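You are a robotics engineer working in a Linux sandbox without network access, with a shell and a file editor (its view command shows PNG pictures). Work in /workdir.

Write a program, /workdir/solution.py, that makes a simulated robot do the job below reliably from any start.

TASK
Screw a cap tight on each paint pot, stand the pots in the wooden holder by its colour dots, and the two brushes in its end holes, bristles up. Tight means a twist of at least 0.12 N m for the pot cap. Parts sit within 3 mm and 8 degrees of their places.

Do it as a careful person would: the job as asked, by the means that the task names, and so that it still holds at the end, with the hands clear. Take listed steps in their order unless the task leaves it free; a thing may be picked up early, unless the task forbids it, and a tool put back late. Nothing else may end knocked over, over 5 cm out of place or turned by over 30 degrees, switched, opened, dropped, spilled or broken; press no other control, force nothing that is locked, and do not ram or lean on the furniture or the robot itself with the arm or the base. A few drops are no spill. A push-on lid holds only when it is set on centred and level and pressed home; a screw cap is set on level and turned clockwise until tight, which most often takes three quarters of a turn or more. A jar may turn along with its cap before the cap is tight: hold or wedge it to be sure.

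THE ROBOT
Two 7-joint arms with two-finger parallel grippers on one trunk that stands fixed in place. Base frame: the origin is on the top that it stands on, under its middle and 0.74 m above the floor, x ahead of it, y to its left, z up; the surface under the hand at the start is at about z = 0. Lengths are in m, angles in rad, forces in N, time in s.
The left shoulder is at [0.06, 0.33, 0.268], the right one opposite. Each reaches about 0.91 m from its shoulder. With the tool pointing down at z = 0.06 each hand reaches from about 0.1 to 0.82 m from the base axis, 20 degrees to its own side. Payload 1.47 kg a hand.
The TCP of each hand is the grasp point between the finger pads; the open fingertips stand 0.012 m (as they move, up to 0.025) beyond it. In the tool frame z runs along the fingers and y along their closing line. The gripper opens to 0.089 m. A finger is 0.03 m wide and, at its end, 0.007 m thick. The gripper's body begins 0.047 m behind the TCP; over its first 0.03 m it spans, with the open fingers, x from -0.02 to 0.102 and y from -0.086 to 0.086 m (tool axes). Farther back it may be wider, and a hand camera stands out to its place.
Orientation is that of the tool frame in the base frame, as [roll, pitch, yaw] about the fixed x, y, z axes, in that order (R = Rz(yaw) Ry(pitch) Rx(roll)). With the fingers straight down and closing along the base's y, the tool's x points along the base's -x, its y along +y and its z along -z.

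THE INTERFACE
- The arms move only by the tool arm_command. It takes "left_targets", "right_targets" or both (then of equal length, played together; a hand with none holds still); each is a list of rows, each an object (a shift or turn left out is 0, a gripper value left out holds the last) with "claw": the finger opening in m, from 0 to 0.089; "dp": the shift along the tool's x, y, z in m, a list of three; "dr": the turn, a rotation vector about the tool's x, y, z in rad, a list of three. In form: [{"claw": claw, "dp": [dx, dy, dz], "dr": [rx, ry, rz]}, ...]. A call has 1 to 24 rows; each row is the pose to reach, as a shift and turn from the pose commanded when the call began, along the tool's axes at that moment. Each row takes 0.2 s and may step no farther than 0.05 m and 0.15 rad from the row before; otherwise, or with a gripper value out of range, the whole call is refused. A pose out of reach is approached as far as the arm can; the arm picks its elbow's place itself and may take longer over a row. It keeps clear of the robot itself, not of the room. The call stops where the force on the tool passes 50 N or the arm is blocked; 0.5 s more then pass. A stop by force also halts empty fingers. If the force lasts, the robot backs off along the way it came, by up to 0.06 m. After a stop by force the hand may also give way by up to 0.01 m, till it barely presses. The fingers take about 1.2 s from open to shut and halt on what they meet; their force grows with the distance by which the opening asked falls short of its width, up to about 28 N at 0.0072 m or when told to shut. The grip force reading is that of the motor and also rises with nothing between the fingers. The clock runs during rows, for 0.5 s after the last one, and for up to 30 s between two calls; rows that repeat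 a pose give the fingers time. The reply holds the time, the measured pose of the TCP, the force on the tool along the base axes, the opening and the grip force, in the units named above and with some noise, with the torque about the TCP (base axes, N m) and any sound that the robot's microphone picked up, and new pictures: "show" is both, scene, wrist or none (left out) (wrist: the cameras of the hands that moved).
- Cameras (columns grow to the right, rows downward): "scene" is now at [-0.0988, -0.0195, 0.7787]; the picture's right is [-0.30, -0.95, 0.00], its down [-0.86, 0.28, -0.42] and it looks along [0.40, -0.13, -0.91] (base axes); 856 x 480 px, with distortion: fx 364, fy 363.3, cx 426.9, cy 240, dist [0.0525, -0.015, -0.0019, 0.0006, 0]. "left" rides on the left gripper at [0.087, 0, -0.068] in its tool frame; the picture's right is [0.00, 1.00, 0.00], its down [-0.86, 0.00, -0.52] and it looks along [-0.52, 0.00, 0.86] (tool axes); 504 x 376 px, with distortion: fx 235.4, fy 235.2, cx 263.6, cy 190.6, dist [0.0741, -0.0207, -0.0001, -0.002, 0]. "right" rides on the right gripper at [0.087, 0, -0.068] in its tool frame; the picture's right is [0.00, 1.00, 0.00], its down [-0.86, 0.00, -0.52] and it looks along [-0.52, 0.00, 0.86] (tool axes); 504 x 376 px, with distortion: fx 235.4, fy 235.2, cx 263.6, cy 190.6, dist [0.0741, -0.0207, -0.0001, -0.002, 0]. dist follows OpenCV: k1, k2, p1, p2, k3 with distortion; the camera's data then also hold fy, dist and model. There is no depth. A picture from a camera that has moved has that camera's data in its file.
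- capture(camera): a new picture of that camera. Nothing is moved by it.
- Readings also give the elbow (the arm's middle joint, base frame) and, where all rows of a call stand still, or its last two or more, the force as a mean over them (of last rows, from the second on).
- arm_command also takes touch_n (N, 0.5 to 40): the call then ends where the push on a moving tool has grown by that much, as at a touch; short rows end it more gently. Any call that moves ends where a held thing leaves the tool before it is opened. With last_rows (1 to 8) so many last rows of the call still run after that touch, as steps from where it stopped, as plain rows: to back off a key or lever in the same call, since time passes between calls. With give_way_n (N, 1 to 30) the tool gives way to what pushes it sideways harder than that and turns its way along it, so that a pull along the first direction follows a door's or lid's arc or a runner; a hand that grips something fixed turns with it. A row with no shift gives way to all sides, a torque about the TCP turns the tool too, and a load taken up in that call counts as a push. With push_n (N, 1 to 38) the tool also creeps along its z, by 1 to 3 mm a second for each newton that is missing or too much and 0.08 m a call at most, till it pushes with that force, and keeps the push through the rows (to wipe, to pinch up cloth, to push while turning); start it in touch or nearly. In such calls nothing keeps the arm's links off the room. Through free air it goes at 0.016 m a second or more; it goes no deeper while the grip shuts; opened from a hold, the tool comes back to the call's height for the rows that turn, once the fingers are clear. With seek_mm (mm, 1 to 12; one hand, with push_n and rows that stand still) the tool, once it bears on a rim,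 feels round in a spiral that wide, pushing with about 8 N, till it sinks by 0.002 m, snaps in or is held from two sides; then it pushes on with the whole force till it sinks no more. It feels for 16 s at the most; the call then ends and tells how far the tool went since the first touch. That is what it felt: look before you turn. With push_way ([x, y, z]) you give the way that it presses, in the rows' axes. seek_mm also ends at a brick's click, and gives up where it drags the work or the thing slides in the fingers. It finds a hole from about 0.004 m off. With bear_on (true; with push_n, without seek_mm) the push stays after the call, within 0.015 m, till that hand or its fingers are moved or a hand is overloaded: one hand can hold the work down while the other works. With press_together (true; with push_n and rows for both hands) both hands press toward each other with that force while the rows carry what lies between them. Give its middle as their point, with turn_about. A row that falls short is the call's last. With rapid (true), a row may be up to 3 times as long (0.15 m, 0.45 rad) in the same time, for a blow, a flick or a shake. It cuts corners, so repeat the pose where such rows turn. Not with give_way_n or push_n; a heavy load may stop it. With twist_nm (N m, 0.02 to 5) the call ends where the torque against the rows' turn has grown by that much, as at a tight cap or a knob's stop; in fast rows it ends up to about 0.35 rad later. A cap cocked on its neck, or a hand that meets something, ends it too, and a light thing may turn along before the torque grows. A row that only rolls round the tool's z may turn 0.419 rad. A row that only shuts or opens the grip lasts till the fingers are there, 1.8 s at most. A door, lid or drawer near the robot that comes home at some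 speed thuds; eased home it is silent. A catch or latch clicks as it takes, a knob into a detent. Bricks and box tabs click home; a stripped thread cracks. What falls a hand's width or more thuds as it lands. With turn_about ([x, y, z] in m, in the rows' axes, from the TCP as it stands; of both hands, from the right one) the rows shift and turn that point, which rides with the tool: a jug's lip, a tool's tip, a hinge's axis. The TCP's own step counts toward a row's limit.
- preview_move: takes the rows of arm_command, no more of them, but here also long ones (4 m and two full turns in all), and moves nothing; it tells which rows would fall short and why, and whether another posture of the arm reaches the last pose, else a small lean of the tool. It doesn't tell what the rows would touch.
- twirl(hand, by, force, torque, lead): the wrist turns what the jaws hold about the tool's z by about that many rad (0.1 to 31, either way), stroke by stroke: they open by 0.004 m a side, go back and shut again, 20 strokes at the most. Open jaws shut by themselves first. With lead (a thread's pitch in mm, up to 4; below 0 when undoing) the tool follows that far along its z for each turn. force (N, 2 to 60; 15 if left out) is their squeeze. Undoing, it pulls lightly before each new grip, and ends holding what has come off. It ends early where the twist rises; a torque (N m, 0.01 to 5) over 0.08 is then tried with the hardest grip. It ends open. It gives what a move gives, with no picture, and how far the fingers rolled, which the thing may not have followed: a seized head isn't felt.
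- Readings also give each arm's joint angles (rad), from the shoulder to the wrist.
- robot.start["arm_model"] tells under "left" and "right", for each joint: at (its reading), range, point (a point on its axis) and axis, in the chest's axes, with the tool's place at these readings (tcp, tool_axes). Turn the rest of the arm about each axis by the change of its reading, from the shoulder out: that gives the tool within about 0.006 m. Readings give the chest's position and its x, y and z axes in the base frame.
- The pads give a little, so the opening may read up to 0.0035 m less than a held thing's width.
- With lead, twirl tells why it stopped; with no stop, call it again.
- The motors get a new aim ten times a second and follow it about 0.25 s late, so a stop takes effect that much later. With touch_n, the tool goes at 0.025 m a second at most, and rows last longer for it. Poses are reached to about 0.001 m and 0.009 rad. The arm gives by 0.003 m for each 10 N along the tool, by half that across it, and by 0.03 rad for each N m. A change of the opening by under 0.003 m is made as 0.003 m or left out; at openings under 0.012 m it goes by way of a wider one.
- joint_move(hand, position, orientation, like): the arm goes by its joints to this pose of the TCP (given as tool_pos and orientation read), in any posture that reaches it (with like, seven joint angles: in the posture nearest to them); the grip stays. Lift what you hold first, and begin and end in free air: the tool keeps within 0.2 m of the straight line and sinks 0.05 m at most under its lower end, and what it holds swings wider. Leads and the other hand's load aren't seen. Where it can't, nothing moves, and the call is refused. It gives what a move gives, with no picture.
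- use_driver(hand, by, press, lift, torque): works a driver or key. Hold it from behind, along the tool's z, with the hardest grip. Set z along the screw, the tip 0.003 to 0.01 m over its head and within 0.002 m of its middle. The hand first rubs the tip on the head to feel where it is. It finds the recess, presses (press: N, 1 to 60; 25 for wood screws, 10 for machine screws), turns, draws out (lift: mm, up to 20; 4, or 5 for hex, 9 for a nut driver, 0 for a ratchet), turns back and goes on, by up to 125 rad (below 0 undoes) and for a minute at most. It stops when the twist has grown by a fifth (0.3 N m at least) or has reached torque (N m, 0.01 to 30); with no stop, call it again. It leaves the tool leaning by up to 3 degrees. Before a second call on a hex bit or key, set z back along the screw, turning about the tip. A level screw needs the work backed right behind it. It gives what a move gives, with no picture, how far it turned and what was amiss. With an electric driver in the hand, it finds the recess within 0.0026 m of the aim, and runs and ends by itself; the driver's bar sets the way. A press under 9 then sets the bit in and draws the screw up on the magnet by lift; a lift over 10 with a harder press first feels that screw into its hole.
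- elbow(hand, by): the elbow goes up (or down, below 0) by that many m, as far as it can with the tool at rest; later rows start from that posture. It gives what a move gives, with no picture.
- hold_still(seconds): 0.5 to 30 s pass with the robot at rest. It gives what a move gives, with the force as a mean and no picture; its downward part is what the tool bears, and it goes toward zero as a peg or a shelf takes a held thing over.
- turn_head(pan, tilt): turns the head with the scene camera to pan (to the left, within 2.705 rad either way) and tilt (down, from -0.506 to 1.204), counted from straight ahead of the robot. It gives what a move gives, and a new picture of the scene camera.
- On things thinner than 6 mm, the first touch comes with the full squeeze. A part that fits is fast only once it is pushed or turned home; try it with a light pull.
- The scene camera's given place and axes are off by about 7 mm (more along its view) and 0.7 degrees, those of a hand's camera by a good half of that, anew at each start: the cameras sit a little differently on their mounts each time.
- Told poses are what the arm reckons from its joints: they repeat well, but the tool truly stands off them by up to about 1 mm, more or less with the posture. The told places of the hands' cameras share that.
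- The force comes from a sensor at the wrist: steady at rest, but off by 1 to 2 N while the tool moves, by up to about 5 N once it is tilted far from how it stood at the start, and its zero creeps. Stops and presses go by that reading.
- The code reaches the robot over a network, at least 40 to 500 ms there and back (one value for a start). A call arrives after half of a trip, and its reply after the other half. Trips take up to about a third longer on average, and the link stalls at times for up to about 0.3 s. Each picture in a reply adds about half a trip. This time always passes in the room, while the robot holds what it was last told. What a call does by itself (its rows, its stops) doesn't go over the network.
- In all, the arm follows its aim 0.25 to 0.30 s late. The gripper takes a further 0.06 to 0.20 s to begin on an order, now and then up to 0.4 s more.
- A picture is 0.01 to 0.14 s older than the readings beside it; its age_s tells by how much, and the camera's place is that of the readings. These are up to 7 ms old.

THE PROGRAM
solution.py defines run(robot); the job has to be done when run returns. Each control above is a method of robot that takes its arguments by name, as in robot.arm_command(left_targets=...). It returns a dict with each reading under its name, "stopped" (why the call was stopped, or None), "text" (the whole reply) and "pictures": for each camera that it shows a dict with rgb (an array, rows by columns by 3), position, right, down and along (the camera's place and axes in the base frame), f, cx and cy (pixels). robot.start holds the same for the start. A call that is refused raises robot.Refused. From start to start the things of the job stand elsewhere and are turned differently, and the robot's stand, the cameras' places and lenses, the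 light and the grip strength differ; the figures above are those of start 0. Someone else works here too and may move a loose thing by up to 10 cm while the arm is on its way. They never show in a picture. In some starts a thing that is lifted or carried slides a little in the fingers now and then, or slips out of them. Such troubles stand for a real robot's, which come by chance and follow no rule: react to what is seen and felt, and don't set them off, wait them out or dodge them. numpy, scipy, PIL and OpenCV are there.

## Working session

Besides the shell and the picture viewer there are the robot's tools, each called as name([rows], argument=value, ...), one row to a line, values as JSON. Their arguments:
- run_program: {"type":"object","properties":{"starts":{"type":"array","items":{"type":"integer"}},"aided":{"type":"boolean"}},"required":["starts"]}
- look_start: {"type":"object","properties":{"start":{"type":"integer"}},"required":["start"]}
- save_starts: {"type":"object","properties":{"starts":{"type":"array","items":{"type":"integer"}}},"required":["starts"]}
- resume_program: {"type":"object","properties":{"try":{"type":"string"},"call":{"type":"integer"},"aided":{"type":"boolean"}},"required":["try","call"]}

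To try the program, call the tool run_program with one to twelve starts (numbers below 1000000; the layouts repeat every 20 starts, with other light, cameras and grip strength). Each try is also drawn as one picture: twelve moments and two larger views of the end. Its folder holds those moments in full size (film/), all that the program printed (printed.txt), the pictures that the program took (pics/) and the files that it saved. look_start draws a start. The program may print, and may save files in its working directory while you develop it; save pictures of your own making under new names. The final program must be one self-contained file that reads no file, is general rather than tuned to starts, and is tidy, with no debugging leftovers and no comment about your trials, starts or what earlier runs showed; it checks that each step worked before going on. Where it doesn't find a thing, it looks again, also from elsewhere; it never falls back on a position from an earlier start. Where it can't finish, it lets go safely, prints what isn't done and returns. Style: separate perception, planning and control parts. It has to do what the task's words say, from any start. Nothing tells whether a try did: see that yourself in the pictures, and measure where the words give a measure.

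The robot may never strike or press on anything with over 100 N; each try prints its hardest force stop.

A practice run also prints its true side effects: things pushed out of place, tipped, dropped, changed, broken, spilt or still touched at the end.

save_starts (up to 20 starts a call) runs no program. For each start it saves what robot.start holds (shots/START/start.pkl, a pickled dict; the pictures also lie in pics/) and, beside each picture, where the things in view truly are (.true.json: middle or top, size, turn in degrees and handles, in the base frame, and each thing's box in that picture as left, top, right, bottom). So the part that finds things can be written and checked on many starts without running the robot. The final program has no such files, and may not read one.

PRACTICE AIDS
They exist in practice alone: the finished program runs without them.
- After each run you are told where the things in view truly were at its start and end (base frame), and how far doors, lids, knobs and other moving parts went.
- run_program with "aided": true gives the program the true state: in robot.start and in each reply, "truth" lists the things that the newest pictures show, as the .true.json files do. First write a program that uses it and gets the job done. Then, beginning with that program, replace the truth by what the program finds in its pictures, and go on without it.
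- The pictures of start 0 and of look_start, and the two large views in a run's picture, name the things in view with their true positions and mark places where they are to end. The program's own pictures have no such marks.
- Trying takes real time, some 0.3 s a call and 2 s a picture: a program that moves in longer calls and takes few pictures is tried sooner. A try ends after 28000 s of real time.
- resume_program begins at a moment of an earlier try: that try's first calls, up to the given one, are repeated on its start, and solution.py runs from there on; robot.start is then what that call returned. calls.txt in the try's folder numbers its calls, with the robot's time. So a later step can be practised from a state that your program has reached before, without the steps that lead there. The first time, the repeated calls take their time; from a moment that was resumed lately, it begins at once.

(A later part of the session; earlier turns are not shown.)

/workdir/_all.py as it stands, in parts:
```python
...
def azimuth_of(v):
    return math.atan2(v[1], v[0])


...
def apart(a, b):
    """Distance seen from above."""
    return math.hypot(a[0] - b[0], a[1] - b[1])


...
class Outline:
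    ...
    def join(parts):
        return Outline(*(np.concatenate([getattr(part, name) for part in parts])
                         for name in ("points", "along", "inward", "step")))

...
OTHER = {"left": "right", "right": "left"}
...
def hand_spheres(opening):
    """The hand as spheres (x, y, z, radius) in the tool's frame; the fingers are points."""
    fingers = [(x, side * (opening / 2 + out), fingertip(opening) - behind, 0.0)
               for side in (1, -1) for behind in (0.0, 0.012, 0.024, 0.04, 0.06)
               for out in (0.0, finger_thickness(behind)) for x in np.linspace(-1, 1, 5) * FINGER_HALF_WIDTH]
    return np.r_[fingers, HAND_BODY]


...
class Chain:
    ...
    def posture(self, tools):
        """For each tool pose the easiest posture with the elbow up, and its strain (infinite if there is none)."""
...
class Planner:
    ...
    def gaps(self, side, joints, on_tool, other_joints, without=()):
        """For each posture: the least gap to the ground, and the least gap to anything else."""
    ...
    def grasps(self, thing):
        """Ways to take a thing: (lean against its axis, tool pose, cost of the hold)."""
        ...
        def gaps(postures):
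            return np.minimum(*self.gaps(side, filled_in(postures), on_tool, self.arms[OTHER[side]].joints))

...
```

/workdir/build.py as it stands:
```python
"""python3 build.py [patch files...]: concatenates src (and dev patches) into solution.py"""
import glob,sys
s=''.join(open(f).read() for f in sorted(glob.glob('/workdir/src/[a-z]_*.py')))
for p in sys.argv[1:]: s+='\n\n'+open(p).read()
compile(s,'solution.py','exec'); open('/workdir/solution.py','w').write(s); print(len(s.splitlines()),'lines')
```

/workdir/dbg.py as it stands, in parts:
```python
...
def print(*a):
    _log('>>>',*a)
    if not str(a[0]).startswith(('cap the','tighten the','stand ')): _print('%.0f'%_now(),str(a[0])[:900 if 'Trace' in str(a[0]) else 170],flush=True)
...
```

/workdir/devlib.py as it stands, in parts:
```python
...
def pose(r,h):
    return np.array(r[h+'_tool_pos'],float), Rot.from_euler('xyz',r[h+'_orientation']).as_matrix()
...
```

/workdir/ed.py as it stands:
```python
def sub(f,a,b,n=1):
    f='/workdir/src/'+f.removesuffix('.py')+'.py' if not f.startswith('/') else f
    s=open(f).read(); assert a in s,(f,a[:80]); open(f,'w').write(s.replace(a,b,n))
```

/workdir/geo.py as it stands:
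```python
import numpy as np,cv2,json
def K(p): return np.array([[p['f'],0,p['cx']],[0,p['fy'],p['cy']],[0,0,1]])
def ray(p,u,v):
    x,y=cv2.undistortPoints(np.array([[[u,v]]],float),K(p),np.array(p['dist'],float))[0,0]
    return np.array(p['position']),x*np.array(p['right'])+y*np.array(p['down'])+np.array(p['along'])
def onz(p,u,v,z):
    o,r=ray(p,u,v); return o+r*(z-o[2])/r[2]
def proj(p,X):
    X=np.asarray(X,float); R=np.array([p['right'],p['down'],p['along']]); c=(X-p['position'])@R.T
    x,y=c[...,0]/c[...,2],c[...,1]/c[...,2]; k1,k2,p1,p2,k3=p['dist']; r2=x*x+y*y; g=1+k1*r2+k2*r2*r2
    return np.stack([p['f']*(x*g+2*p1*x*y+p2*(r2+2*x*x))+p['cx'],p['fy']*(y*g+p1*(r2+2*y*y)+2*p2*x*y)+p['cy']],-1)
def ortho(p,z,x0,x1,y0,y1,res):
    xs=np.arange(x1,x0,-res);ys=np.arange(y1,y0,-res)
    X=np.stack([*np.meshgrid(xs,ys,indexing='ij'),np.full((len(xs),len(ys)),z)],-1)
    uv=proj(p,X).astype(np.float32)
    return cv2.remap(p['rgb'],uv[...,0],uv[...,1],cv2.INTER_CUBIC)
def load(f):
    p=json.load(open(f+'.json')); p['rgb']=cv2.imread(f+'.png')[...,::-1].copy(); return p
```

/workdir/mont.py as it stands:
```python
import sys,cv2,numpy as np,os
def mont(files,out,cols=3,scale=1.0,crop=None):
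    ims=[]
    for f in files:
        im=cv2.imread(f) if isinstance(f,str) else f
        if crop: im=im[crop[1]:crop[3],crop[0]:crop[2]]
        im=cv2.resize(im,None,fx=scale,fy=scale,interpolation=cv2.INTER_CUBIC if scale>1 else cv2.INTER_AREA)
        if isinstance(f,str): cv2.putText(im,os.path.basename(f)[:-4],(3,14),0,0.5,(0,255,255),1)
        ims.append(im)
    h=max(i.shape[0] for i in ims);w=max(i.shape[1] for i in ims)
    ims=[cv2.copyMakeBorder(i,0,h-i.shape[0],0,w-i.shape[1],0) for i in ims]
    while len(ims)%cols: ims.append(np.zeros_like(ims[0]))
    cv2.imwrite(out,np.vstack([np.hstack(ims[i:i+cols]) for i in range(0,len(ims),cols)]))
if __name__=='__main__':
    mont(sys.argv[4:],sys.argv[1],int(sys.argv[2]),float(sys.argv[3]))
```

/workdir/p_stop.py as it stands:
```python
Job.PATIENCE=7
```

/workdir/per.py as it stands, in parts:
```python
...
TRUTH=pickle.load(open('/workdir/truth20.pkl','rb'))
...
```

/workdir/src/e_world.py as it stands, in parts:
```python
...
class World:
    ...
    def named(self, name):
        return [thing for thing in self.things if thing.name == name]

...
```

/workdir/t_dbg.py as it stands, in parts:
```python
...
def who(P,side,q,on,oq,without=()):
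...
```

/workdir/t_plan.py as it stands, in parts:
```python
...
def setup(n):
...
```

```bash
cd /workdir && time python3 t_plan.py 0 17 7 6 19 2>&1 | grep -i 'NO\|Error' | cut -c1-200 | head -30; python3 build.py dbg.py p_stop.py; cat t_plan.py | head -60
```

```text
  cap [100.  38.] t0 NO DIRECT
  cap [ 179. -282.] t0 NO DIRECT
  cap [134.8 -42. ] t19 NO DIRECT
  cap [142. 104.] t28 NO DIRECT
  cap [ 141.5 -126. ] t27 NO DIRECT
  cap [ 137.1 -211. ] t21 NO DIRECT
NO       [-0.2 -0.7  0.   2.6 -0.   1.3 -0.2] [340.  390.1 250. ] post/4:206 post/5:268 post/5:268
NO       [ 0.1 -0.5  0.   2.5  0.   1.1  0.1] [386.9 304.2 242.3] post/5:223 leaflet/-5:244 rest/-106:247
NO       [ 0.3 -0.4  0.   2.4  0.1  1.   0.4] [406.  200.4 230.5] leaflet/-5:159 orange pot/-106:187 brush/-106:189
NO       [ 0.6 -0.3  0.   2.4  0.1  0.9  0.7] [391.3  88.5 214.4] leaflet/-5:112 orange pot/-61:142 brown pot/-105:156
NO       [ 0.8 -0.1  0.   2.3  0.2  0.8  1. ] [340.7 -20.3 193.9] orange pot/-52:118 brown pot/-57:124 pink pot/-102:132
NO       [1.1 0.  0.  2.3 0.2 0.7 1.3] [ 255.9 -113.9  169.1] post/1:96 holder/-52:107 cap/-52:117
NO       [1.4 0.1 0.  2.2 0.3 0.6 1.6] [ 142.4 -181.7  140. ] post/1:18 oth-3/-7:24 oth-2/-3:35
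NO       [1.4 0.2 0.  2.2 0.3 0.6 1.7] [ 138.5 -192.1  140. ] post/1:14 oth-3/-24:15 oth-2/-23:24
NO       [1.4 0.2 0.  2.2 0.2 0.7 1.3] [ 146.4 -165.9  130.5] oth-3/-27:20 post/1:23 oth-2/-23:36
NO       [1.3 0.2 0.  2.1 0.1 0.8 1. ] [ 157.3 -136.9  124.1] post/1:33 oth-3/-27:36 oth-2/-22:45
NO       [1.3 0.2 0.  2.1 0.  1.  0.7] [ 170.9 -105.6  121.5] post/1:42 oth-1/-21:53 oth-2/-22:56
NO       [ 1.3  0.2  0.   2.1 -0.   1.1  0.4] [186.6 -72.6 123.1] post/1:51 oth-1/-21:62 oth-2/-21:65
NO       [ 1.3  0.2  0.   2.1 -0.1  1.3  0.1] [203.9 -38.4 129.1] post/2:59 oth-1/-21:72 oth-2/-21:74
NO       [ 1.2  0.2  0.   2.1 -0.2  1.4 -0.3] [222.   -3.8 140. ] post/2:66 holder/-72:83 oth-2/-21:84
  cap [ 137.1 -211. ] t21 l az26 tilt15 c3.50 o52 NOPATH g [ 8.   0.  22.9] -> l az-90 tilt30 c0.59 o46 NOPATH  3.2s
  cap [ 137.1 -270. ] t21 NO DIRECT
    raise Setback(f"there is no way to {what}")
per.Setback: there is no way to move the cap
During handling of the above exception, another exception occurred:
    print(pre,'NO DIRECT'); fs=P.relay(th)
    raise Setback(f"there is no way to move the {thing}")
per.Setback: there is no way to move the cap
2121 lines
from per import *
class FA:
    def __init__(s,q,tool): s.joints=q; s.tool=tool; s.opening=0.05; s.load=None
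def setup(n):
    st=pickle.load(open(f'shots/{n}/start.pkl','rb')); T=TRUTH[n]
    b=[x for x in T if 'brush' in x['name']]; H=np.mean([x['centre'] for x in b],0)-[0.001,0,0]
    w=World(); w.mat=Mat(level_pose(H[0]+0.105,H[1],MAT_TOP),0.064); w.holder=Holder(level_pose(H[0],H[1],HOLDER_TOP),list(PAINTS))
    pots=sorted([x for x in T if x['name']=='paint pot'],key=lambda x:-x['centre'][1])
    for p,x in zip(['orange','brown','pink','yellow','blue','red'],pots): w.things.append(Thing(p,level_pose(*x['centre']),Stage.OPEN))
    for x in T:
        if 'cap' in x['name']:
            t=math.radians(x['tilt']); c=np.array(x['centre'])
            if t>0:
                e=H[0]-0.16; d=(0.009/math.sin(t)); c=np.array([e,c[1],0.009])+(0.017-d)*np.array([math.cos(t),0,math.sin(t)])+0.0065*np.array([-math.sin(t),0,math.cos(t)])
            else: c[2]=0.0065+0.009*(c[2]>0.01)
            w.things.append(Thing('cap',Pose.along(c,np.array([-math.sin(t),0,math.cos(t)]))))
        if 'brush' in x['name']:
            w.things.append(Thing('brush',Pose.along(np.array([*x['centre'][:2],0.0246]),X)))
            w.rests+=[Solid(level_pose(x['centre'][0]-0.071+a,x['centre'][1],0.013),(0.004,0.014,0.013)) for a in (0.012,0.095)]
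    arms={s:FA(np.zeros(7),None) for s in OUTWARD}; P=Planner(st,w,arms)
    for s in arms: arms[s].joints=P.parks[s].joints; arms[s].tool=P.parks[s].tool
    return w,P,arms
def desc(r):
    return f"{r.side[0]} az{math.degrees(azimuth_of(r.tool.axes[:,0])):.0f} tilt{180-math.degrees(r.tool.tilt):.0f} c{r.cost:.2f} o{r.opening*1e3:.0f}"
def goto(P,arms,r,rise,low):
    a=arms[r.side]; g=drawn_back(r.tool,r.tool.pos[2]+rise) if not a.load else r.tool.shifted(rise*UP)
    try: q=P.route(r.side,g,r.joints,low); h='h%.2f'%P.chains[r.side].poses(q)[-1].pos[2]+'V'*(len(q)-2)
    except Setback:
        h='NOPATH'; from t_dbg import who; ch=P.chains[r.side]; on=np.r_[hand_spheres(a.opening),load_spheres(a.load.thing.shape,a.load.grip)] if a.load else hand_spheres(a.opening)
        s,e=ch.solve([drawn_back(a.tool,0.14),drawn_back(g,0.14)],[a.joints,r.joints])[0]
        for q in np.linspace(s,e,7): print('NO      ',q,ch.forward(q[None])[0][0]*1e3,who(P,r.side,q,on,arms[OTHER[r.side]].joints))
    a.joints=P.chains[r.side].solve([g],[r.joints])[0][0]; a.tool=g; return h
def home(P,arms):
    for s in arms: arms[s].joints=P.parks[s].joints; arms[s].tool=P.parks[s].tool; arms[s].load=None
def xfer(w,P,arms,th,seat,relay=True):
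    home(P,arms); t=time.time(); pre=f"  {th} {th.pose.pos[:2]*1e3} t{math.degrees(th.pose.tilt):.0f}"
    try: r=P.transfer(th,seat)
    except Setback:
        print(pre,'NO DIRECT'); fs=P.relay(th)
        if not relay or th.name=='brush': return
        xfer(w,P,arms,th,fs,False); return xfer(w,P,arms,th,seat,False)
    h1=goto(P,arms,r,0.06,0.17); arms[r.side].tool=r.tool.shifted(0.04*UP); grip=r.tool.inverse()@th.pose; w.things.remove(th); a=arms[r.side]; a.load=Load(th,grip,r); a.opening=th.shape.width
    pl=cheapest(P.placings(r.side,th.shape,grip,seat),'x'); h2=goto(P,arms,pl,seat.depth+0.022,0.17*(th.name=='brush'))
    th.pose=seat.pose_for(th.shape); w.things.append(th)
    print(pre,desc(r),h1,'g',grip.pos*1e3,'->',desc(pl),h2,pl.joints if th.name=='brush' else '','%.1fs'%(time.time()-t))
if __name__=='__main__':
  np.set_printoptions(precision=1)
  for n in map(int,sys.argv[1:]):
    w,P,arms=setup(n); print('layout',n)
    for paint in PAINTS:
        pot=w.named(paint)[0]; caps=w.named('cap'); pots=[o for o in w.things if o.stage==Stage.OPEN]
        D=np.array([[norm(c.pose.pos-o.pose.pos) for c in caps] for o in pots]); cap=caps[dict(zip(*linear_sum_assignment(D**2)))[pots.index(pot)]]
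        xfer(w,P,arms,cap,Seat.on_pot(pot)); w.things.remove(cap); pot.restage(Stage.CAPPED); home(P,arms)
        r=P.screwing(pot); h=goto(P,arms,r,0.04,0.17); pot.restage(Stage.SCREWED); grip=r.tool.inverse()@pot.pose
        w.things.remove(pot); arms[r.side].load=Load(pot,grip,r); v=P.vise(r.side,pot,grip); h2=goto(P,arms,v,0,0); foot=v.tool.place(grip.pos)-pot.shape.length/2*UP
        sr=P.steadying(OTHER[r.side],foot,0.11); h3=goto(P,arms,sr,0,0.17); w.things.append(pot)
        print('     screw',desc(r),'sweep %.1f'%r.sweep,h,'vise',desc(v),'%.1f'%v.sweep,h2,desc(sr),sr.joints,h3)
    for paint,s in zip(PAINTS,SOCKETS): xfer(w,P,arms,w.named(paint)[0],Seat.in_holder(w.holder,s))
    for b,hh in zip(sorted(w.named('brush'),key=lambda b:-b.pose.pos[1]),END_HOLES): xfer(w,P,arms,b,Seat.in_holder(w.holder,hh))
real	0m40.118s
user	0m40.042s
sys	0m0.110s
```

```bash
cd /workdir && (timeout 500 python3 t_plan.py 0 17 2>&1 | grep -v '^NO  ' | cut -c1-170 | grep -v screw | head -70); cat t_dbg.py | head -30
```

```text
layout 0
  cap [ 159. -193.] t0 l az60 tilt15 c1.84 o52 h0.17 g [ 8.   0.  21.4] -> l az90 tilt15 c0.48 o46 h0.10  0.4s
  cap [100.  38.] t0 NO DIRECT
  cap [100.  38.] t0 l az0 tilt30 c2.32 o52 h0.17 g [ 8.   0.  22.9] -> l az15 tilt30 c0.59 o46 h0.11  0.6s
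  cap [202.  55.] t0 r az105 tilt0 c0.57 o52 h0.17 g [ 0.   0.  19.9] -> r az90 tilt0 c0.11 o46 h0.10  1.1s
  cap [ 179. -282.] t0 NO DIRECT
  cap [ 179. -282.] t0 l az60 tilt30 c2.70 o52 h0.17 g [ 8.   0.  22.9] -> l az15 tilt30 c0.59 o46 h0.06  0.6s
  cap [202.  55.] t0 r az105 tilt0 c0.48 o52 h0.17 g [ 0.   0.  19.9] -> r az45 tilt0 c0.02 o46 h0.10  1.0s
  cap [ 156. -115.] t0 l az-60 tilt0 c0.66 o52 h0.17 g [ 0.   0.  19.9] -> l az-30 tilt0 c0.16 o46 h0.10  0.8s
  cap [ 239. -240.] t0 l az0 tilt0 c1.32 o52 h0.18 g [ 0.   0.  19.9] -> l az15 tilt0 c0.53 o46 h0.18  0.8s
  cap [214. -23.] t0 r az105 tilt0 c0.48 o52 h0.17 g [ 0.   0.  19.9] -> r az90 tilt0 c0.04 o46 h0.10  1.0s
  yellow pot [ 409. -159.] t0 r az60 tilt0 c0.01 o52 h0.17 g [ 0.   0.  32.1] -> r az90 tilt0 c0.00 o46 h0.14  1.0s
  orange pot [406.  54.] t0 l az-60 tilt0 c0.08 o52 h0.17 g [ 0.   0.  32.1] -> l az-75 tilt0 c0.05 o46 h0.14  0.8s
  red pot [ 395. -312.] t0 r az45 tilt0 c0.05 o52 h0.17 g [ 0.   0.  32.1] -> r az90 tilt0 c0.01 o46 h0.14  0.7s
  pink pot [409. -91.] t0 r az75 tilt0 c0.13 o52 h0.17 g [ 0.   0.  32.1] -> r az75 tilt0 c0.11 o46 h0.14  0.8s
  blue pot [ 409. -228.] t0 r az60 tilt0 c0.27 o52 h0.17 g [ 0.   0.  32.1] -> r az75 tilt0 c0.27 o46 h0.14  0.8s
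  brown pot [389.  -9.] t0 l az-60 tilt0 c0.41 o52 h0.17 g [ 0.   0.  32.1] -> l az-75 tilt0 c0.35 o46 h0.14  0.9s
  brush [308. 110.] t90 l az0 tilt25 c2.44 o30 h0.17 g [ 6.3  0.  15. ] -> l az-120 tilt65 c1.68 o24 h0.17 [ 0.3  0.3  0.   2.4  1.2  1.3 -2.7] 0.6s
  brush [ 308. -360.] t90 r az0 tilt25 c2.62 o30 h0.17 g [ 6.3  0.  15. ] -> r az90 tilt65 c1.91 o24 h0.17 [-0.6  0.1  0.   2.7  0.9  1.3 -2.8] 0.5s
layout 17
  cap [134.8 -42. ] t19 NO DIRECT
  cap [134.8 -42. ] t19 l az-0 tilt11 c2.00 o52 h0.17 g [ 8.   0.  22.9] -> l az75 tilt30 c0.61 o46 h0.06  0.5s
  cap [212. -55.] t0 r az90 tilt0 c0.60 o52 h0.17 g [ 0.   0.  19.9] -> r az60 tilt0 c0.03 o46 h0.10  1.1s
  cap [142. 104.] t28 NO DIRECT
  cap [142. 104.] t28 r az-0 tilt2 c2.02 o52 h0.17 g [ 8.   0.  22.9] -> r az75 tilt30 c0.58 o46 h0.11  0.7s
  cap [212. -55.] t0 l az-90 tilt0 c0.47 o52 h0.17 g [ 0.   0.  19.9] -> l az-45 tilt0 c0.00 o46 h0.10  1.1s
  cap [ 179. -196.] t0 l az75 tilt15 c1.81 o52 h0.17 g [ 8.  -0.  21.4] -> l az90 tilt15 c0.46 o46 h0.10  0.6s
  cap [210.  26.] t0 l az-60 tilt0 c0.50 o52 h0.17 g [ 0.   0.  19.9] -> l az-45 tilt0 c0.04 o46 h0.10  1.0s
  cap [ 141.5 -126. ] t27 NO DIRECT
  cap [ 141.5 -126. ] t27 l az-167 tilt8 c2.01 o52 h0.17 g [-8.   0.  22.9] -> l az-135 tilt30 c0.60 o46 h0.06  0.7s
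  cap [212. -55.] t0 r az90 tilt0 c0.58 o52 h0.17 g [ 0.   0.  19.9] -> r az60 tilt0 c0.02 o46 h0.10  1.0s
  cap [152.  45.] t0 r az150 tilt0 c0.59 o52 h0.17 g [ 0.   0.  19.9] -> r az120 tilt0 c0.14 o46 h0.10  0.8s
  yellow pot [424. -62.] t0 r az75 tilt0 c0.11 o52 h0.17 g [ 0.   0.  32.1] -> r az90 tilt0 c0.06 o46 h0.14  1.0s
  orange pot [392. 135.] t0 l az-60 tilt0 c0.01 o52 h0.17 g [ 0.   0.  32.1] -> l az-75 tilt0 c0.00 o46 h0.14  0.9s
  red pot [ 375. -166.] t0 r az60 tilt0 c0.06 o52 h0.17 g [ 0.   0.  32.1] -> r az90 tilt0 c0.01 o46 h0.14  0.8s
  pink pot [396.  13.] t0 r az75 tilt0 c0.07 o52 h0.17 g [ 0.   0.  32.1] -> r az75 tilt0 c0.00 o46 h0.14  0.9s
  blue pot [ 439. -118.] t0 r az60 tilt0 c0.02 o52 h0.17 g [ 0.   0.  32.1] -> r az75 tilt0 c0.00 o46 h0.14  0.8s
  brown pot [409.  78.] t0 l az-60 tilt0 c0.15 o52 h0.17 g [ 0.   0.  32.1] -> l az-90 tilt0 c0.13 o46 h0.14  0.9s
  brush [308. 210.] t90 l az0 tilt25 c2.51 o30 h0.17 g [ 6.3  0.  15. ] -> l az-120 tilt65 c1.79 o24 h0.17 [ 0.   0.3  0.   2.5  1.   1.4 -2.8] 0.6s
  brush [ 308. -260.] t90 r az0 tilt25 c2.55 o30 h0.17 g [ 6.3  0.  15. ] -> r az105 tilt65 c1.84 o24 h0.17 [-0.2  0.2  0.   2.6  1.   1.3 -2.8] 0.6s
from t_plan import *
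def who(P,side,q,on,oq,without=()):
    c,r=P.chains[side].spheres(q[None],on); c=c[0]; w=P.world; out=[]
    names=[str(i) if isinstance(i,Thing) else 'holder' for i in (w.holder,*w.things) if i not in without]+['leaflet']+['rest']*len(w.rests)+['post']*3+['col']*2
    for n,s in zip(names,w.solids(without)+w.rests+HEAD_POST+P.chains[OTHER[side]].column):
        d=s.distance(c)-r; out.append((d.min(),n,d.argmin()-len(on)))
    (o,),orr=P.chains[OTHER[side]].spheres(oq[None],np.r_[HAND_BODY,FINGERS_BULK])
    for k,(cc,rr) in enumerate(zip(o,orr)):
        d=np.linalg.norm(c-cc,axis=-1)-rr-r; out.append((d.min(),'oth%d'%(k-len(o)),d.argmin()-len(on)))
    return ' '.join('%s/%d:%.0f'%(n,i,d*1e3) for d,n,i in sorted(out)[:3])
if __name__=='__main__':
  w,P,arms=setup(7)
  cap=min(w.named('cap'),key=lambda c:apart(c.pose.pos,(0.137,-0.27)))
  G=list(P.grasps(cap)); print(len(G)); print(P.parks['right'].joints)
  for side in ['left']:
    tools=[g[1] for g in G]; q,c=P.chains[side].posture(tools)
    gr,gap=P.gaps(side,q,hand_spheres(0.052),P.parks[OTHER[side]].joints,[cap])
    for g,qq,cc,a,b in zip(G,q,c,gr,gap):
        if np.isfinite(cc) and b>-0.03:
            print(side,'lean %.0f az %.0f tilt %.0f'%(np.degrees(g[0]),np.degrees(azimuth_of(g[1].axes[:,0])),180-np.degrees(g[1].tilt)),'weak %.2f'%g[2])
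            for h in (0,0.03,0.06,0.15):
                q2=P.chains[side].solve([g[1].shifted(h*UP)],[qq])[0][0]
                print('    ',h,who(P,side,q2,hand_spheres(0.052),P.parks['right'].joints,[cap]))
```

```bash
cd /workdir && python3 - <<'E'
from per import *
for n in range(20):
    T=TRUTH[n]
    b=[x for x in T if 'brush' in x['name']]; H=np.mean([x['centre'] for x in b],0)
    print(n,'H %.0f %.0f'%tuple(H[:2]*1e3),' '.join('(%.0f,%.0f,%.0f t%d)'%(*np.array(x['centre'])*1e3,x['tilt']) for x in T if 'cap' in x['name']))
E
python3 t_dbg.py | head -60; ls runs | tr '\n' ' '
```

```text
0 H 308 -125 (100,38,7 t0) (214,-23,16 t0) (156,-115,16 t0) (159,-193,16 t0) (239,-240,16 t0) (179,-282,16 t0)
1 H 358 -75 (193,132,14 t30) (253,10,16 t0) (219,-42,16 t0) (273,-111,16 t0) (205,-127,16 t0) (206,-270,16 t0)
2 H 358 -25 (216,144,16 t0) (231,77,16 t0) (289,-3,16 t0) (291,-68,16 t0) (241,-125,16 t0) (282,-209,16 t0)
3 H 308 -25 (137,168,12 t21) (133,19,11 t18) (204,9,16 t0) (230,-51,16 t0) (167,-79,16 t0) (206,-195,16 t0)
4 H 358 -25 (193,189,14 t30) (233,79,16 t0) (254,9,16 t0) (188,-53,13 t22) (191,-161,13 t26) (231,-223,16 t0)
5 H 358 -25 (255,193,16 t0) (203,89,16 t0) (282,56,16 t0) (257,-59,16 t0) (237,-134,16 t0) (256,-195,16 t0)
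6 H 358 -25 (154,212,7 t0) (264,77,16 t0) (287,8,16 t0) (257,-59,16 t0) (188,-106,13 t22) (241,-185,16 t0)
7 H 308 -125 (150,31,16 t0) (181,-40,16 t0) (239,-94,16 t0) (138,-211,12 t21) (201,-232,16 t0) (137,-270,12 t21)
8 H 308 25 (182,207,16 t0) (142,128,14 t27) (239,80,16 t0) (238,-17,16 t0) (221,-129,16 t0) (149,-158,16 t0)
9 H 358 -75 (240,132,16 t0) (287,45,16 t0) (216,-1,16 t0) (257,-109,16 t0) (265,-177,16 t0) (221,-243,16 t0)
10 H 358 -25 (285,142,16 t0) (264,77,16 t0) (192,52,14 t29) (192,-56,14 t29) (188,-168,13 t22) (243,-201,16 t0)
11 H 358 -75 (203,120,16 t0) (217,39,16 t0) (192,-35,14 t29) (201,-112,16 t0) (190,-211,13 t25) (189,-279,13 t24)
12 H 358 -125 (140,61,7 t0) (240,-6,16 t0) (235,-103,16 t0) (220,-165,16 t0) (188,-254,12 t21) (254,-343,16 t0)
13 H 358 -25 (204,162,16 t0) (214,85,16 t0) (278,40,16 t0) (199,-48,16 t0) (265,-127,16 t0) (203,-147,16 t0)
14 H 358 -25 (280,143,16 t0) (243,71,16 t0) (215,10,16 t0) (232,-68,16 t0) (265,-127,16 t0) (201,-155,16 t0)
15 H 358 -25 (227,179,16 t0) (193,97,14 t31) (286,46,16 t0) (231,-44,16 t0) (188,-105,13 t22) (219,-234,16 t0)
16 H 308 -25 (205,178,16 t0) (214,77,16 t0) (150,21,16 t0) (234,-64,16 t0) (215,-127,16 t0) (184,-229,16 t0)
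17 H 308 -25 (142,104,14 t28) (152,45,16 t0) (210,26,16 t0) (135,-42,12 t19) (142,-126,14 t27) (179,-196,16 t0)
18 H 308 -75 (157,117,16 t0) (148,-3,16 t0) (204,-41,16 t0) (207,-109,16 t0) (176,-185,16 t0) (206,-245,16 t0)
19 H 308 -75 (109,130,7 t0) (162,24,16 t0) (134,-61,12 t18) (230,-108,16 t0) (141,-167,13 t26) (156,-262,16 t0)
44
[-0.71 -0.35  0.    2.33  0.    1.16 -0.71]
002_start1 003_start0 004_start9 005_start9 006_start9 007_start9 008_start9 009_start9 010_start0 010_start2 011_start0 011_start12 011_start7 011_start8 012_start21 012_start22 012_start23 012_start24 012_start25 012_start26 012_start29 012_start30 012_start33 012_start37 012_start38 012_start39 013_start0 013_start22 013_start37 013_start9 014_start0 015_start0 016_start0 017_start0 017_start22 017_start37 017_start9 
```

```bash
cd /workdir && ls runs/011_start7; cat runs/011_start7/printed.txt | cut -c1-200 | head -40; grep -n '13[0-9]\.[0-9]* *-2[67][0-9]' runs/011_start7/log.txt | cut -c1-220 | head -20
```

```text
calls.txt
film
film.png
pics
printed.txt
solution.py
   0.0 #0  survey 
   0.0 #0    travel l [340.  390.1 250. ] az0 tilt0 c0.00 o88 q[-0.2 -0.7  0.   2.6 -0.   1.3 -0.2]
   3.3 #1    travel r [ 340.2 -389.9  250. ] az0 tilt0 c0.00 o88 q[-0.2 -0.7  0.   2.6  0.   1.2 -0.2]
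   6.6 #3    travel l [302.6 -72.4 210. ] az56 tilt0 c0.14 o88 q[ 1.   0.   0.   2.1 -0.   1.1  2. ]
  11.1 #5    travel l [302.6 -72.4 150. ] az-19 tilt0 c0.06 o88 q[ 1.   0.1  0.   2.2 -0.   0.9  0.7]
  14.5 #8    travel l [302.6 -72.4 210. ] az-99 tilt0 c0.06 o88 q[ 1.   0.   0.   2.1 -0.   1.1 -0.7]
  17.9 #11    travel l [302.6 -72.4 150. ] az-174 tilt0 c0.06 o88 q[ 1.   0.1  0.   2.2 -0.   0.9 -2. ]
  21.3 #14    travel l [340.  390.1 250. ] az0 tilt0 c0.00 o88 q[-0.2 -0.7  0.   2.6 -0.   1.3 -0.2]
  25.2 #16    travel r [ 302.6 -172.4  210. ] az-82 tilt0 c0.10 o88 q[ 0.6 -0.6  0.   2.6  0.   1.1  2. ]
  28.5 #18    travel r [ 302.6 -172.4  150. ] az-7 tilt0 c0.13 o88 q[ 0.6 -0.5  0.   2.8  0.   0.9  0.7]
  31.8 #21    travel r [ 302.6 -172.4  210. ] az73 tilt0 c0.06 o88 q[ 0.6 -0.6  0.   2.6  0.   1.1 -0.7]
  35.2 #24    travel r [ 302.6 -172.4  150. ] az148 tilt0 c0.13 o88 q[ 0.6 -0.5  0.   2.8  0.   0.9 -2. ]
  38.5 #27    _calibrate: mounts [ 0.5 -3.4  4.   4.1  1.3  3.7] [ 4.  -1.6 -0.9  4.8 -4.4 -1.3] [ 2.6 -6.2  8.5  2.8 -1.1  7.4] mat [ 412.8 -125.1    9. ] 0.063
  38.5 #27    take_stock: holder [ 307.1 -125.1   33. ] 0.1 ['yellow', 'orange', 'red', 'pink', 'blue', 'brown']
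         yellow pot0 [ 409.5 -159.2   31. ] t0 err [ 0.5 -0.2 -0. ] tilt 0
         orange pot0 [380.5  49.8  31. ] t0 err [-0.5  0.8 -0. ] tilt 0
         red pot0 [ 410.  -296.8   31. ] t0 err [ 1.  -0.8 -0. ] tilt 0
         pink pot0 [409.3 -90.7  30.9] t0 err [ 0.3  0.3 -0.1] tilt 0
         blue pot0 [ 409.7 -227.9   31. ] t0 err [ 0.7 -0.9 -0. ] tilt 0
         brown pot0 [408.9 -21.8  31. ] t0 err [-0.1  0.2 -0. ] tilt 0
         brush [307.3 110.4  24.6] t90 err [-0.7  0.4 -0.4] tilt 90
         brush [ 307.8 -360.3   25.3] t90 err [-0.2 -0.3  0.3] tilt 90
         cap [ 137.2 -270.1   12.2] t20 err [ 0.2 -0.1  0.2] tilt 21
         cap [ 137.8 -211.6   12.3] t21 err [-0.2 -0.6  0.3] tilt 21
         cap [238.9 -94.   15.5] t0 err [-0.1 -0.  -0.5] tilt 0
         cap [ 201.2 -232.3   15.5] t0 err [ 0.2 -0.3 -0.5] tilt 0
         cap [181.  -40.1  15.5] t0 err [-0.  -0.1 -0.5] tilt 0
         cap [149.9  30.8  15.5] t0 err [-0.1 -0.2 -0.5] tilt 0
  38.5 #27  cpu 24.8grep: runs/011_start7/log.txt: No such file or directory
```

```bash
cd /workdir && cat > t_dbg2.py <<'E'
from t_dbg import *
np.set_printoptions(precision=2)
w,P,arms=setup(7)
for c in w.named('cap'): print(c.pose.pos, c.pose.tilt)
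cap=min(w.named('cap'),key=lambda c:apart(c.pose.pos,(0.137,-0.27)))
for c in w.named('cap'):
    if c is not cap: w.things.remove(c)
G=list(P.grasps(cap)); print(len(G))
for side in ['left','right']:
    tools=[g[1] for g in G]; q,c=P.chains[side].posture(tools)
    gr,gap=P.gaps(side,q,hand_spheres(0.052),P.parks[OTHER[side]].joints,[cap])
    for g,qq,cc,a,b in zip(G,q,c,gr,gap):
        if np.isfinite(cc) and b>-0.05:
            print(side,'lean %.0f az %.0f tilt %.0f'%(np.degrees(g[0]),np.degrees(azimuth_of(g[1].axes[:,0])),180-np.degrees(g[1].tilt)),'weak %.2f'%g[2],qq,who(P,side,qq,hand_spheres(0.052),P.parks[OTHER[side]].joints,[cap]))
print([ (round(np.degrees(g[0])),round(np.degrees(azimuth_of(g[1].axes[:,0])))) for g in G])
E
python3 t_dbg2.py | cut -c1-900 | head -60
```

```text
[0.15 0.03 0.02] 2.0000888986069337e-06
[ 0.18 -0.04  0.02] 2.0000888986069337e-06
[ 0.24 -0.09  0.02] 2.0000888986069337e-06
[ 0.14 -0.21  0.01] 0.3665191429292309
[ 0.2  -0.23  0.02] 2.0000888986069337e-06
[ 0.14 -0.27  0.01] 0.3665191429292309
44
left lean 30 az -154 tilt 15 weak 1.16 [ 1.43  0.58  0.    1.92  0.31  0.43 -1.5 ] col/-5:-44 oth-3/-2:-23 oth-2/-1:-8
left lean -30 az 26 tilt 15 weak 1.16 [1.43 0.58 0.   1.92 0.31 0.43 1.64] oth-3/-2:-23 oth-2/-1:-8 post/2:1
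[(0, 180), (0, -164), (0, -148), (0, -32), (0, -16), (0, 0), (0, 16), (0, 32), (0, 148), (0, 164), (15, 180), (15, -165), (15, -151), (15, -137), (15, -35), (15, -18), (15, 0), (15, 18), (15, 35), (15, 137), (15, 151), (15, 165), (-15, 180), (-15, -162), (-15, -145), (-15, -43), (-15, -29), (-15, -15), (-15, 0), (-15, 15), (-15, 29), (-15, 43), (-15, 145), (-15, 162), (30, 180), (30, -167), (30, -154), (30, 154), (30, 167), (-30, -26), (-30, -13), (-30, 0), (-30, 13), (-30, 26)]
```

```bash
cd /workdir && cat ed.py | head -20; cat per.py | head -30; python3 - <<'E'
from ed import sub
sub('g_plan',"""for x in (0.0, 0.008, -0.008)
""","""for x in (0.0, 0.008, -0.008, 0.011, -0.011)
""")
sub('g_plan',"(0, 15, -15, 30, -30, 45, -45, 60)","(0, 15, -15, 30, -30, 40, -40, 50, -50, 60)")
E
python3 build.py; python3 t_dbg2.py | cut -c1-900 | head -60
```

```text
def sub(f,a,b,n=1):
    f='/workdir/src/'+f.removesuffix('.py')+'.py' if not f.startswith('/') else f
    s=open(f).read(); assert a in s,(f,a[:80]); open(f,'w').write(s.replace(a,b,n))
"""dev helpers: load the source parts and pictures"""
import glob,json,pickle,re,time,os,sys
exec(compile(''.join(open(f).read() for f in sorted(glob.glob('/workdir/src/[a-z]_*.py'))),'/workdir/_all.py','exec'))
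open('/workdir/_all.py','w').write(''.join(open(f).read() for f in sorted(glob.glob('/workdir/src/[a-z]_*.py'))))
import geo
from mont import mont
np.set_printoptions(precision=2,suppress=True,linewidth=200)
TRUTH=pickle.load(open('/workdir/truth20.pkl','rb'))
def tool_of(p):
    A=np.array([p['right'],p['down'],p['along']]); C=np.array([[0,1,0],[-0.8555,0,-0.5178],[-0.5178,0,0.8555]])
    R=A.T@C; return Pose(np.array(p['position'])-R@[0.087,0,-0.068],R)
def load(stem,mount=np.zeros(6),w=0.0888):
    p=geo.load(stem); return View(p,mount,None if 'scene' in stem else tool_of(p),w)
def draw(view,items,S=3,box=None):
    im=cv2.resize(np.clip(view.rgb*1.25,0,255).astype(np.uint8)[...,::-1],None,fx=S,fy=S,interpolation=cv2.INTER_CUBIC); allp=[]
    for f,pose in items:
        o=f(pose.local(view.pos)); P=pose.place(o.points); px=view.project(P); sh=view.shows(P); allp.append(px)
        for q,h in zip(px,sh): cv2.circle(im,(int((q[0]+0.5)*S),int((q[1]+0.5)*S)),1 if S>2 else 0,(0,255,0) if h else (0,0,255),-1)
    if box:
        c=np.concatenate(allp); c=((c.min(0)+c.max(0))/2*S).astype(int); x=int(np.clip(c[0]-box//2,0,im.shape[1]-box)); y=int(np.clip(c[1]-box//2,0,im.shape[0]-box)); im=im[y:y+box,x:x+box]
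    return im
2021 lines
[0.15 0.03 0.02] 2.0000888986069337e-06
[ 0.18 -0.04  0.02] 2.0000888986069337e-06
[ 0.24 -0.09  0.02] 2.0000888986069337e-06
[ 0.14 -0.21  0.01] 0.3665191429292309
[ 0.2  -0.23  0.02] 2.0000888986069337e-06
[ 0.14 -0.27  0.01] 0.3665191429292309
85
left lean 30 az -154 tilt 15 weak 1.04 [ 1.44  0.58  0.    1.91  0.31  0.43 -1.49] col/-5:-46 oth-3/-2:-25 oth-2/-1:-10
left lean -30 az 26 tilt 15 weak 1.04 [1.44 0.58 0.   1.91 0.31 0.43 1.65] oth-3/-2:-25 oth-2/-1:-10 post/2:-0
left lean -30 az 39 tilt 21 weak 1.28 [1.47 0.55 0.   2.02 0.27 0.22 1.93] oth-3/-2:-12 post/2:-11 oth-2/-1:1
left lean 40 az 180 tilt 19 weak 0.96 [ 1.35  0.75  0.    1.54  0.4   0.97 -2.04] col/-5:-26 oth-3/0:-5 col/-53:-1
left lean 40 az -168 tilt 20 weak 0.96 [ 1.36  0.64  0.    1.76  0.54  0.71 -1.96] col/-5:-29 oth-3/-2:1 col/-57:2
left lean 40 az -156 tilt 24 weak 0.96 [ 1.4   0.58  0.    1.92  0.73  0.46 -1.91] col/-5:-31 col/-57:8 oth-3/-2:10
left lean 40 az -144 tilt 29 weak 1.28 [ 1.48  0.55  0.    2.01  1.03  0.23 -1.94] col/-5:-31 post/2:-14 col/-107:10
left lean 40 az 168 tilt 20 weak 0.96 [ 1.35  0.88  0.    1.28  0.28  1.23 -2.15] col/-5:-24 oth-3/0:-23 oth-2/0:-8
left lean -40 az -12 tilt 20 weak 0.96 [1.35 0.88 0.   1.28 0.28 1.23 1.  ] oth-3/0:-23 oth-2/0:-8 col/-105:-5
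left lean -40 az -0 tilt 19 weak 0.96 [1.35 0.75 0.   1.54 0.4  0.97 1.1 ] oth-3/0:-5 col/-105:-1 col/-106:3
left lean -40 az 12 tilt 20 weak 0.96 [1.36 0.64 0.   1.76 0.54 0.71 1.18] oth-3/-2:1 col/-111:2 col/-106:9
left lean -40 az 24 tilt 24 weak 0.96 [1.4  0.58 0.   1.92 0.73 0.46 1.23] col/-111:8 oth-3/-2:10 post/2:11
left lean -40 az 36 tilt 29 weak 1.28 [1.48 0.55 0.   2.01 1.03 0.23 1.2 ] post/2:-14 col/-61:10 col/-61:20
left lean 50 az 180 tilt 29 weak 1.04 [ 1.28  0.81  0.    1.46  0.55  1.1  -2.17] col/-5:-16 col/-53:0 oth-3/0:22
left lean 50 az -169 tilt 30 weak 1.04 [ 1.3   0.68  0.    1.72  0.74  0.82 -2.16] col/-5:-14 col/-57:7 oth-3/0:34
left lean 50 az -158 tilt 33 weak 1.04 [ 1.34  0.59  0.    1.9   1.03  0.57 -2.23] col/-5:-11 col/-57:12 post/3:32
left lean 50 az 169 tilt 30 weak 1.04 [ 1.29  0.99  0.    1.11  0.4   1.4  -2.21] col/-5:-20 col/-53:-3 oth-3/0:12
left lean -50 az -11 tilt 30 weak 1.04 [1.29 0.99 0.   1.11 0.4  1.4  0.93] col/-105:-3 col/-106:1 holder/-5:8
left lean -50 az -0 tilt 29 weak 1.04 [1.28 0.81 0.   1.46 0.55 1.1  0.97] col/-105:0 col/-106:4 holder/-5:5
left lean -50 az 11 tilt 30 weak 1.04 [1.3  0.68 0.   1.72 0.74 0.82 0.98] holder/-5:6 col/-111:7 col/-106:11
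left lean -50 az 22 tilt 33 weak 1.04 [1.34 0.59 0.   1.9  1.03 0.57 0.92] col/-111:12 holder/-5:12 col/-111:18
left lean 60 az 180 tilt 39 weak 1.12 [ 1.22  0.89  0.    1.35  0.67  1.25 -2.26] col/-5:-1 col/-53:3 oth-3/-5:35
left lean 60 az -170 tilt 40 weak 1.12 [ 1.23  0.73  0.    1.66  0.89  0.97 -2.31] col/-5:5 col/-53:11 oth-3/-5:36
left lean 60 az -161 tilt 43 weak 1.12 [ 1.27  0.63  0.    1.88  1.22  0.73 -2.44] col/-5:10 col/-57:17 oth-3/-5:39
right lean 50 az -158 tilt 33 weak 1.04 [ 0.74 -0.32  0.    3.03 -0.02  1.01 -2.83] holder/-4:78 brush/-11:82 rest/-11:83
right lean -50 az 22 tilt 33 weak 1.04 [ 0.74 -0.32  0.    3.03 -0.02  1.01  0.32] holder/-5:12 brush/-7:82 rest/-7:83
right lean 60 az -170 tilt 40 weak 1.12 [ 0.49 -0.16  0.    2.93  0.1   1.06 -2.94] holder/-4:54 brush/-11:62 rest/-11:63
right lean 60 az -161 tilt 43 weak 1.12 [ 0.69 -0.09  0.    2.88 -0.    1.09 -2.87] holder/-4:57 rest/-11:74 brush/-11:76
[(0, 180), (0, -164), (0, -148), (0, -133), (0, -47), (0, -32), (0, -16), (0, 0), (0, 16), (0, 32), (0, 47), (0, 133), (0, 148), (0, 164), (15, 180), (15, -165), (15, -151), (15, -137), (15, -35), (15, -18), (15, 0), (15, 18), (15, 35), (15, 137), (15, 151), (15, 165), (-15, 180), (-15, -162), (-15, -145), (-15, -43), (-15, -29), (-15, -15), (-15, 0), (-15, 15), (-15, 29), (-15, 43), (-15, 145), (-15, 162), (30, 180), (30, -167), (30, -154), (30, -141), (30, -40), (30, 40), (30, 141), (30, 154), (30, 167), (-30, -140), (-30, -39), (-30, -26), (-30, -13), (-30, 0), (-30, 13), (-30, 26), (-30, 39), (-30, 140), (40, 180), (40, -168), (40, -156), (40, -144), (40, 144), (40, 156), (40, 168), (-40, -36), (-40, -24), (-40, -12), (-40, 0), (-40, 12), (-40, 24), (-40, 36), (50, 180), (50, -169), (50, -158), (50, 158), (50, 169), (-50, -22), (-50, -11), (-50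, 0), (-50, 11), (-50, 22), (60, 180), (
```

```bash
cd /workdir && python3 - <<'E'
from ed import sub
sub('g_plan',"if widest < 0.002:","if widest < 0.0005:")
E
(timeout 550 python3 t_plan.py 7 19 0 3 8 2>&1 | grep -v '^NO  ' | cut -c1-170 | grep -v 'screw\|pot \[\|brush\|tilt0.*tilt0' ) > o1.txt & (timeout 550 python3 t_plan.py 17 6 12 18 16 11 2>&1 | grep -v '^NO  ' | cut -c1-170 | grep -v 'screw\|pot \[\|brush\|tilt0.*tilt0' ) > o2.txt; wait; cat o1.txt o2.txt | grep -v 'NO DIRECT'
```

```text
layout 7
  cap [ 137.1 -211. ] t21 l az12 tilt20 c2.71 o52 h0.17 g [11.  -0.  21.4] -> l az60 tilt40 c1.04 o46 h0.06  2.7s
  cap [ 137.1 -270. ] t21 r az-161 tilt43 c5.00 o52 h0.17 g [-11.    0.   21.4] -> r az150 tilt60 c2.00 o46 h0.11  0.6s
  cap [ 201. -232.] t0 l az60 tilt15 c2.10 o52 h0.17 g [ 8.   0.  21.4] -> l az75 tilt15 c0.66 o46 h0.10  0.3s
layout 19
  cap [109. 130.] t0 r az165 tilt15 c1.79 o52 h0.17 g [-8.   0.  21.4] -> r az75 tilt15 c0.41 o46 h0.10  0.6s
  cap [ 156. -262.] t0 l az60 tilt30 c2.51 o52 h0.17 g [11.   0.  21.4] -> l az75 tilt30 c0.61 o46 h0.15  1.3s
  cap [133.5 -61. ] t18 l az-0 tilt12 c1.90 o52 h0.17 g [11.  -0.  21.4] -> l az75 tilt30 c0.61 o46 h0.06  1.4s
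  cap [ 141. -167.] t26 l az-168 tilt16 c2.29 o52 h0.17 g [-11.    0.   21.4] -> l az-135 tilt40 c0.89 o46 h0.06  1.3s
layout 0
  cap [ 159. -193.] t0 l az60 tilt15 c1.84 o52 h0.17 g [ 8.   0.  21.4] -> l az90 tilt15 c0.48 o46 h0.10  0.3s
  cap [100.  38.] t0 l az0 tilt30 c2.18 o52 h0.17 g [11.   0.  21.4] -> l az15 tilt30 c0.58 o46 h0.11  1.0s
  cap [ 179. -282.] t0 l az60 tilt30 c2.56 o52 h0.17 g [11.   0.  21.4] -> l az15 tilt30 c0.58 o46 h0.06  1.5s
layout 3
  cap [137.1 168. ] t21 r az180 tilt9 c1.98 o52 h0.17 g [-11.    0.   21.4] -> r az135 tilt30 c0.61 o46 h0.06  1.6s
  cap [133.5  19. ] t18 r az-0 tilt12 c1.89 o52 h0.17 g [11.   0.  21.4] -> r az-75 tilt30 c0.61 o46 h0.06  1.3s
layout 8
  cap [ 149. -158.] t0 l az75 tilt15 c1.90 o52 h0.17 g [ 8.  -0.  21.4] -> l az90 tilt15 c0.60 o46 h0.10  0.7s
  cap [141.5 128. ] t27 r az-0 tilt3 c1.88 o52 h0.17 g [11.   0.  21.4] -> r az75 tilt30 c0.57 o46 h0.11  1.7s
layout 17
  cap [134.8 -42. ] t19 l az-0 tilt11 c1.87 o52 h0.17 g [11.  -0.  21.4] -> l az75 tilt30 c0.61 o46 h0.06  1.1s
  cap [142. 104.] t28 r az-0 tilt2 c1.89 o52 h0.17 g [11.   0.  21.4] -> r az75 tilt30 c0.57 o46 h0.11  1.5s
  cap [ 179. -196.] t0 l az75 tilt15 c1.81 o52 h0.17 g [ 8.  -0.  21.4] -> l az90 tilt15 c0.46 o46 h0.10  0.6s
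  cap [ 141.5 -126. ] t27 l az-167 tilt8 c1.93 o52 h0.17 g [-11.    0.   21.4] -> l az-135 tilt30 c0.60 o46 h0.06  1.5s
layout 6
  cap [ 241. -185.] t0 r az45 tilt15 c1.80 o52 h0.17 g [ 8.   0.  21.4] -> r az90 tilt15 c0.31 o46 h0.10  0.7s
  cap [ 188.1 -106. ] t22 l az180 tilt7 c1.43 o52 h0.17 g [-8.   0.  21.4] -> l az-120 tilt15 c0.31 o46 h0.06  2.0s
layout 12
  cap [ 254. -343.] t0 r az0 tilt15 c2.13 o52 h0.17 g [ 8.   0.  21.4] -> r az0 tilt15 c0.27 o46 h0.10  0.5s
  cap [ 187.1 -254. ] t21 l az12 tilt20 c2.48 o52 h0.17 g [11.   0.  21.4] -> l az45 tilt40 c0.76 o46 h0.06  1.4s
layout 18
  cap [ 176. -185.] t0 l az75 tilt15 c1.72 o52 h0.17 g [ 8.   0.  21.4] -> l az90 tilt15 c0.39 o46 h0.10  0.7s
  cap [ 206. -245.] t0 l az60 tilt15 c2.19 o52 h0.17 g [ 8.  -0.  21.4] -> l az75 tilt15 c0.72 o46 h0.10  0.4s
layout 16
  cap [ 184. -229.] t0 l az60 tilt15 c2.06 o52 h0.17 g [ 8.   0.  21.4] -> l az90 tilt15 c0.62 o46 h0.18  0.4s
layout 11
  cap [ 189.7 -279. ] t24 l az12 tilt18 c2.78 o52 h0.17 g [11.   0.  21.4] -> l az135 tilt40 c0.96 o46 h0.18  1.2s
  cap [192.5 -35. ] t29 l az-0 tilt1 c1.71 o52 h0.17 g [11.   0.  21.4] -> l az75 tilt30 c0.63 o46 h0.06  1.8s
  cap [ 190.4 -211. ] t25 l az26 tilt15 c2.13 o52 h0.17 g [11.   0.  21.4] -> l az75 tilt30 c0.61 o46 h0.06  1.6s
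```

```bash
cd /workdir && python3 build.py dbg.py p_stop.py
```

```text
2121 lines
```

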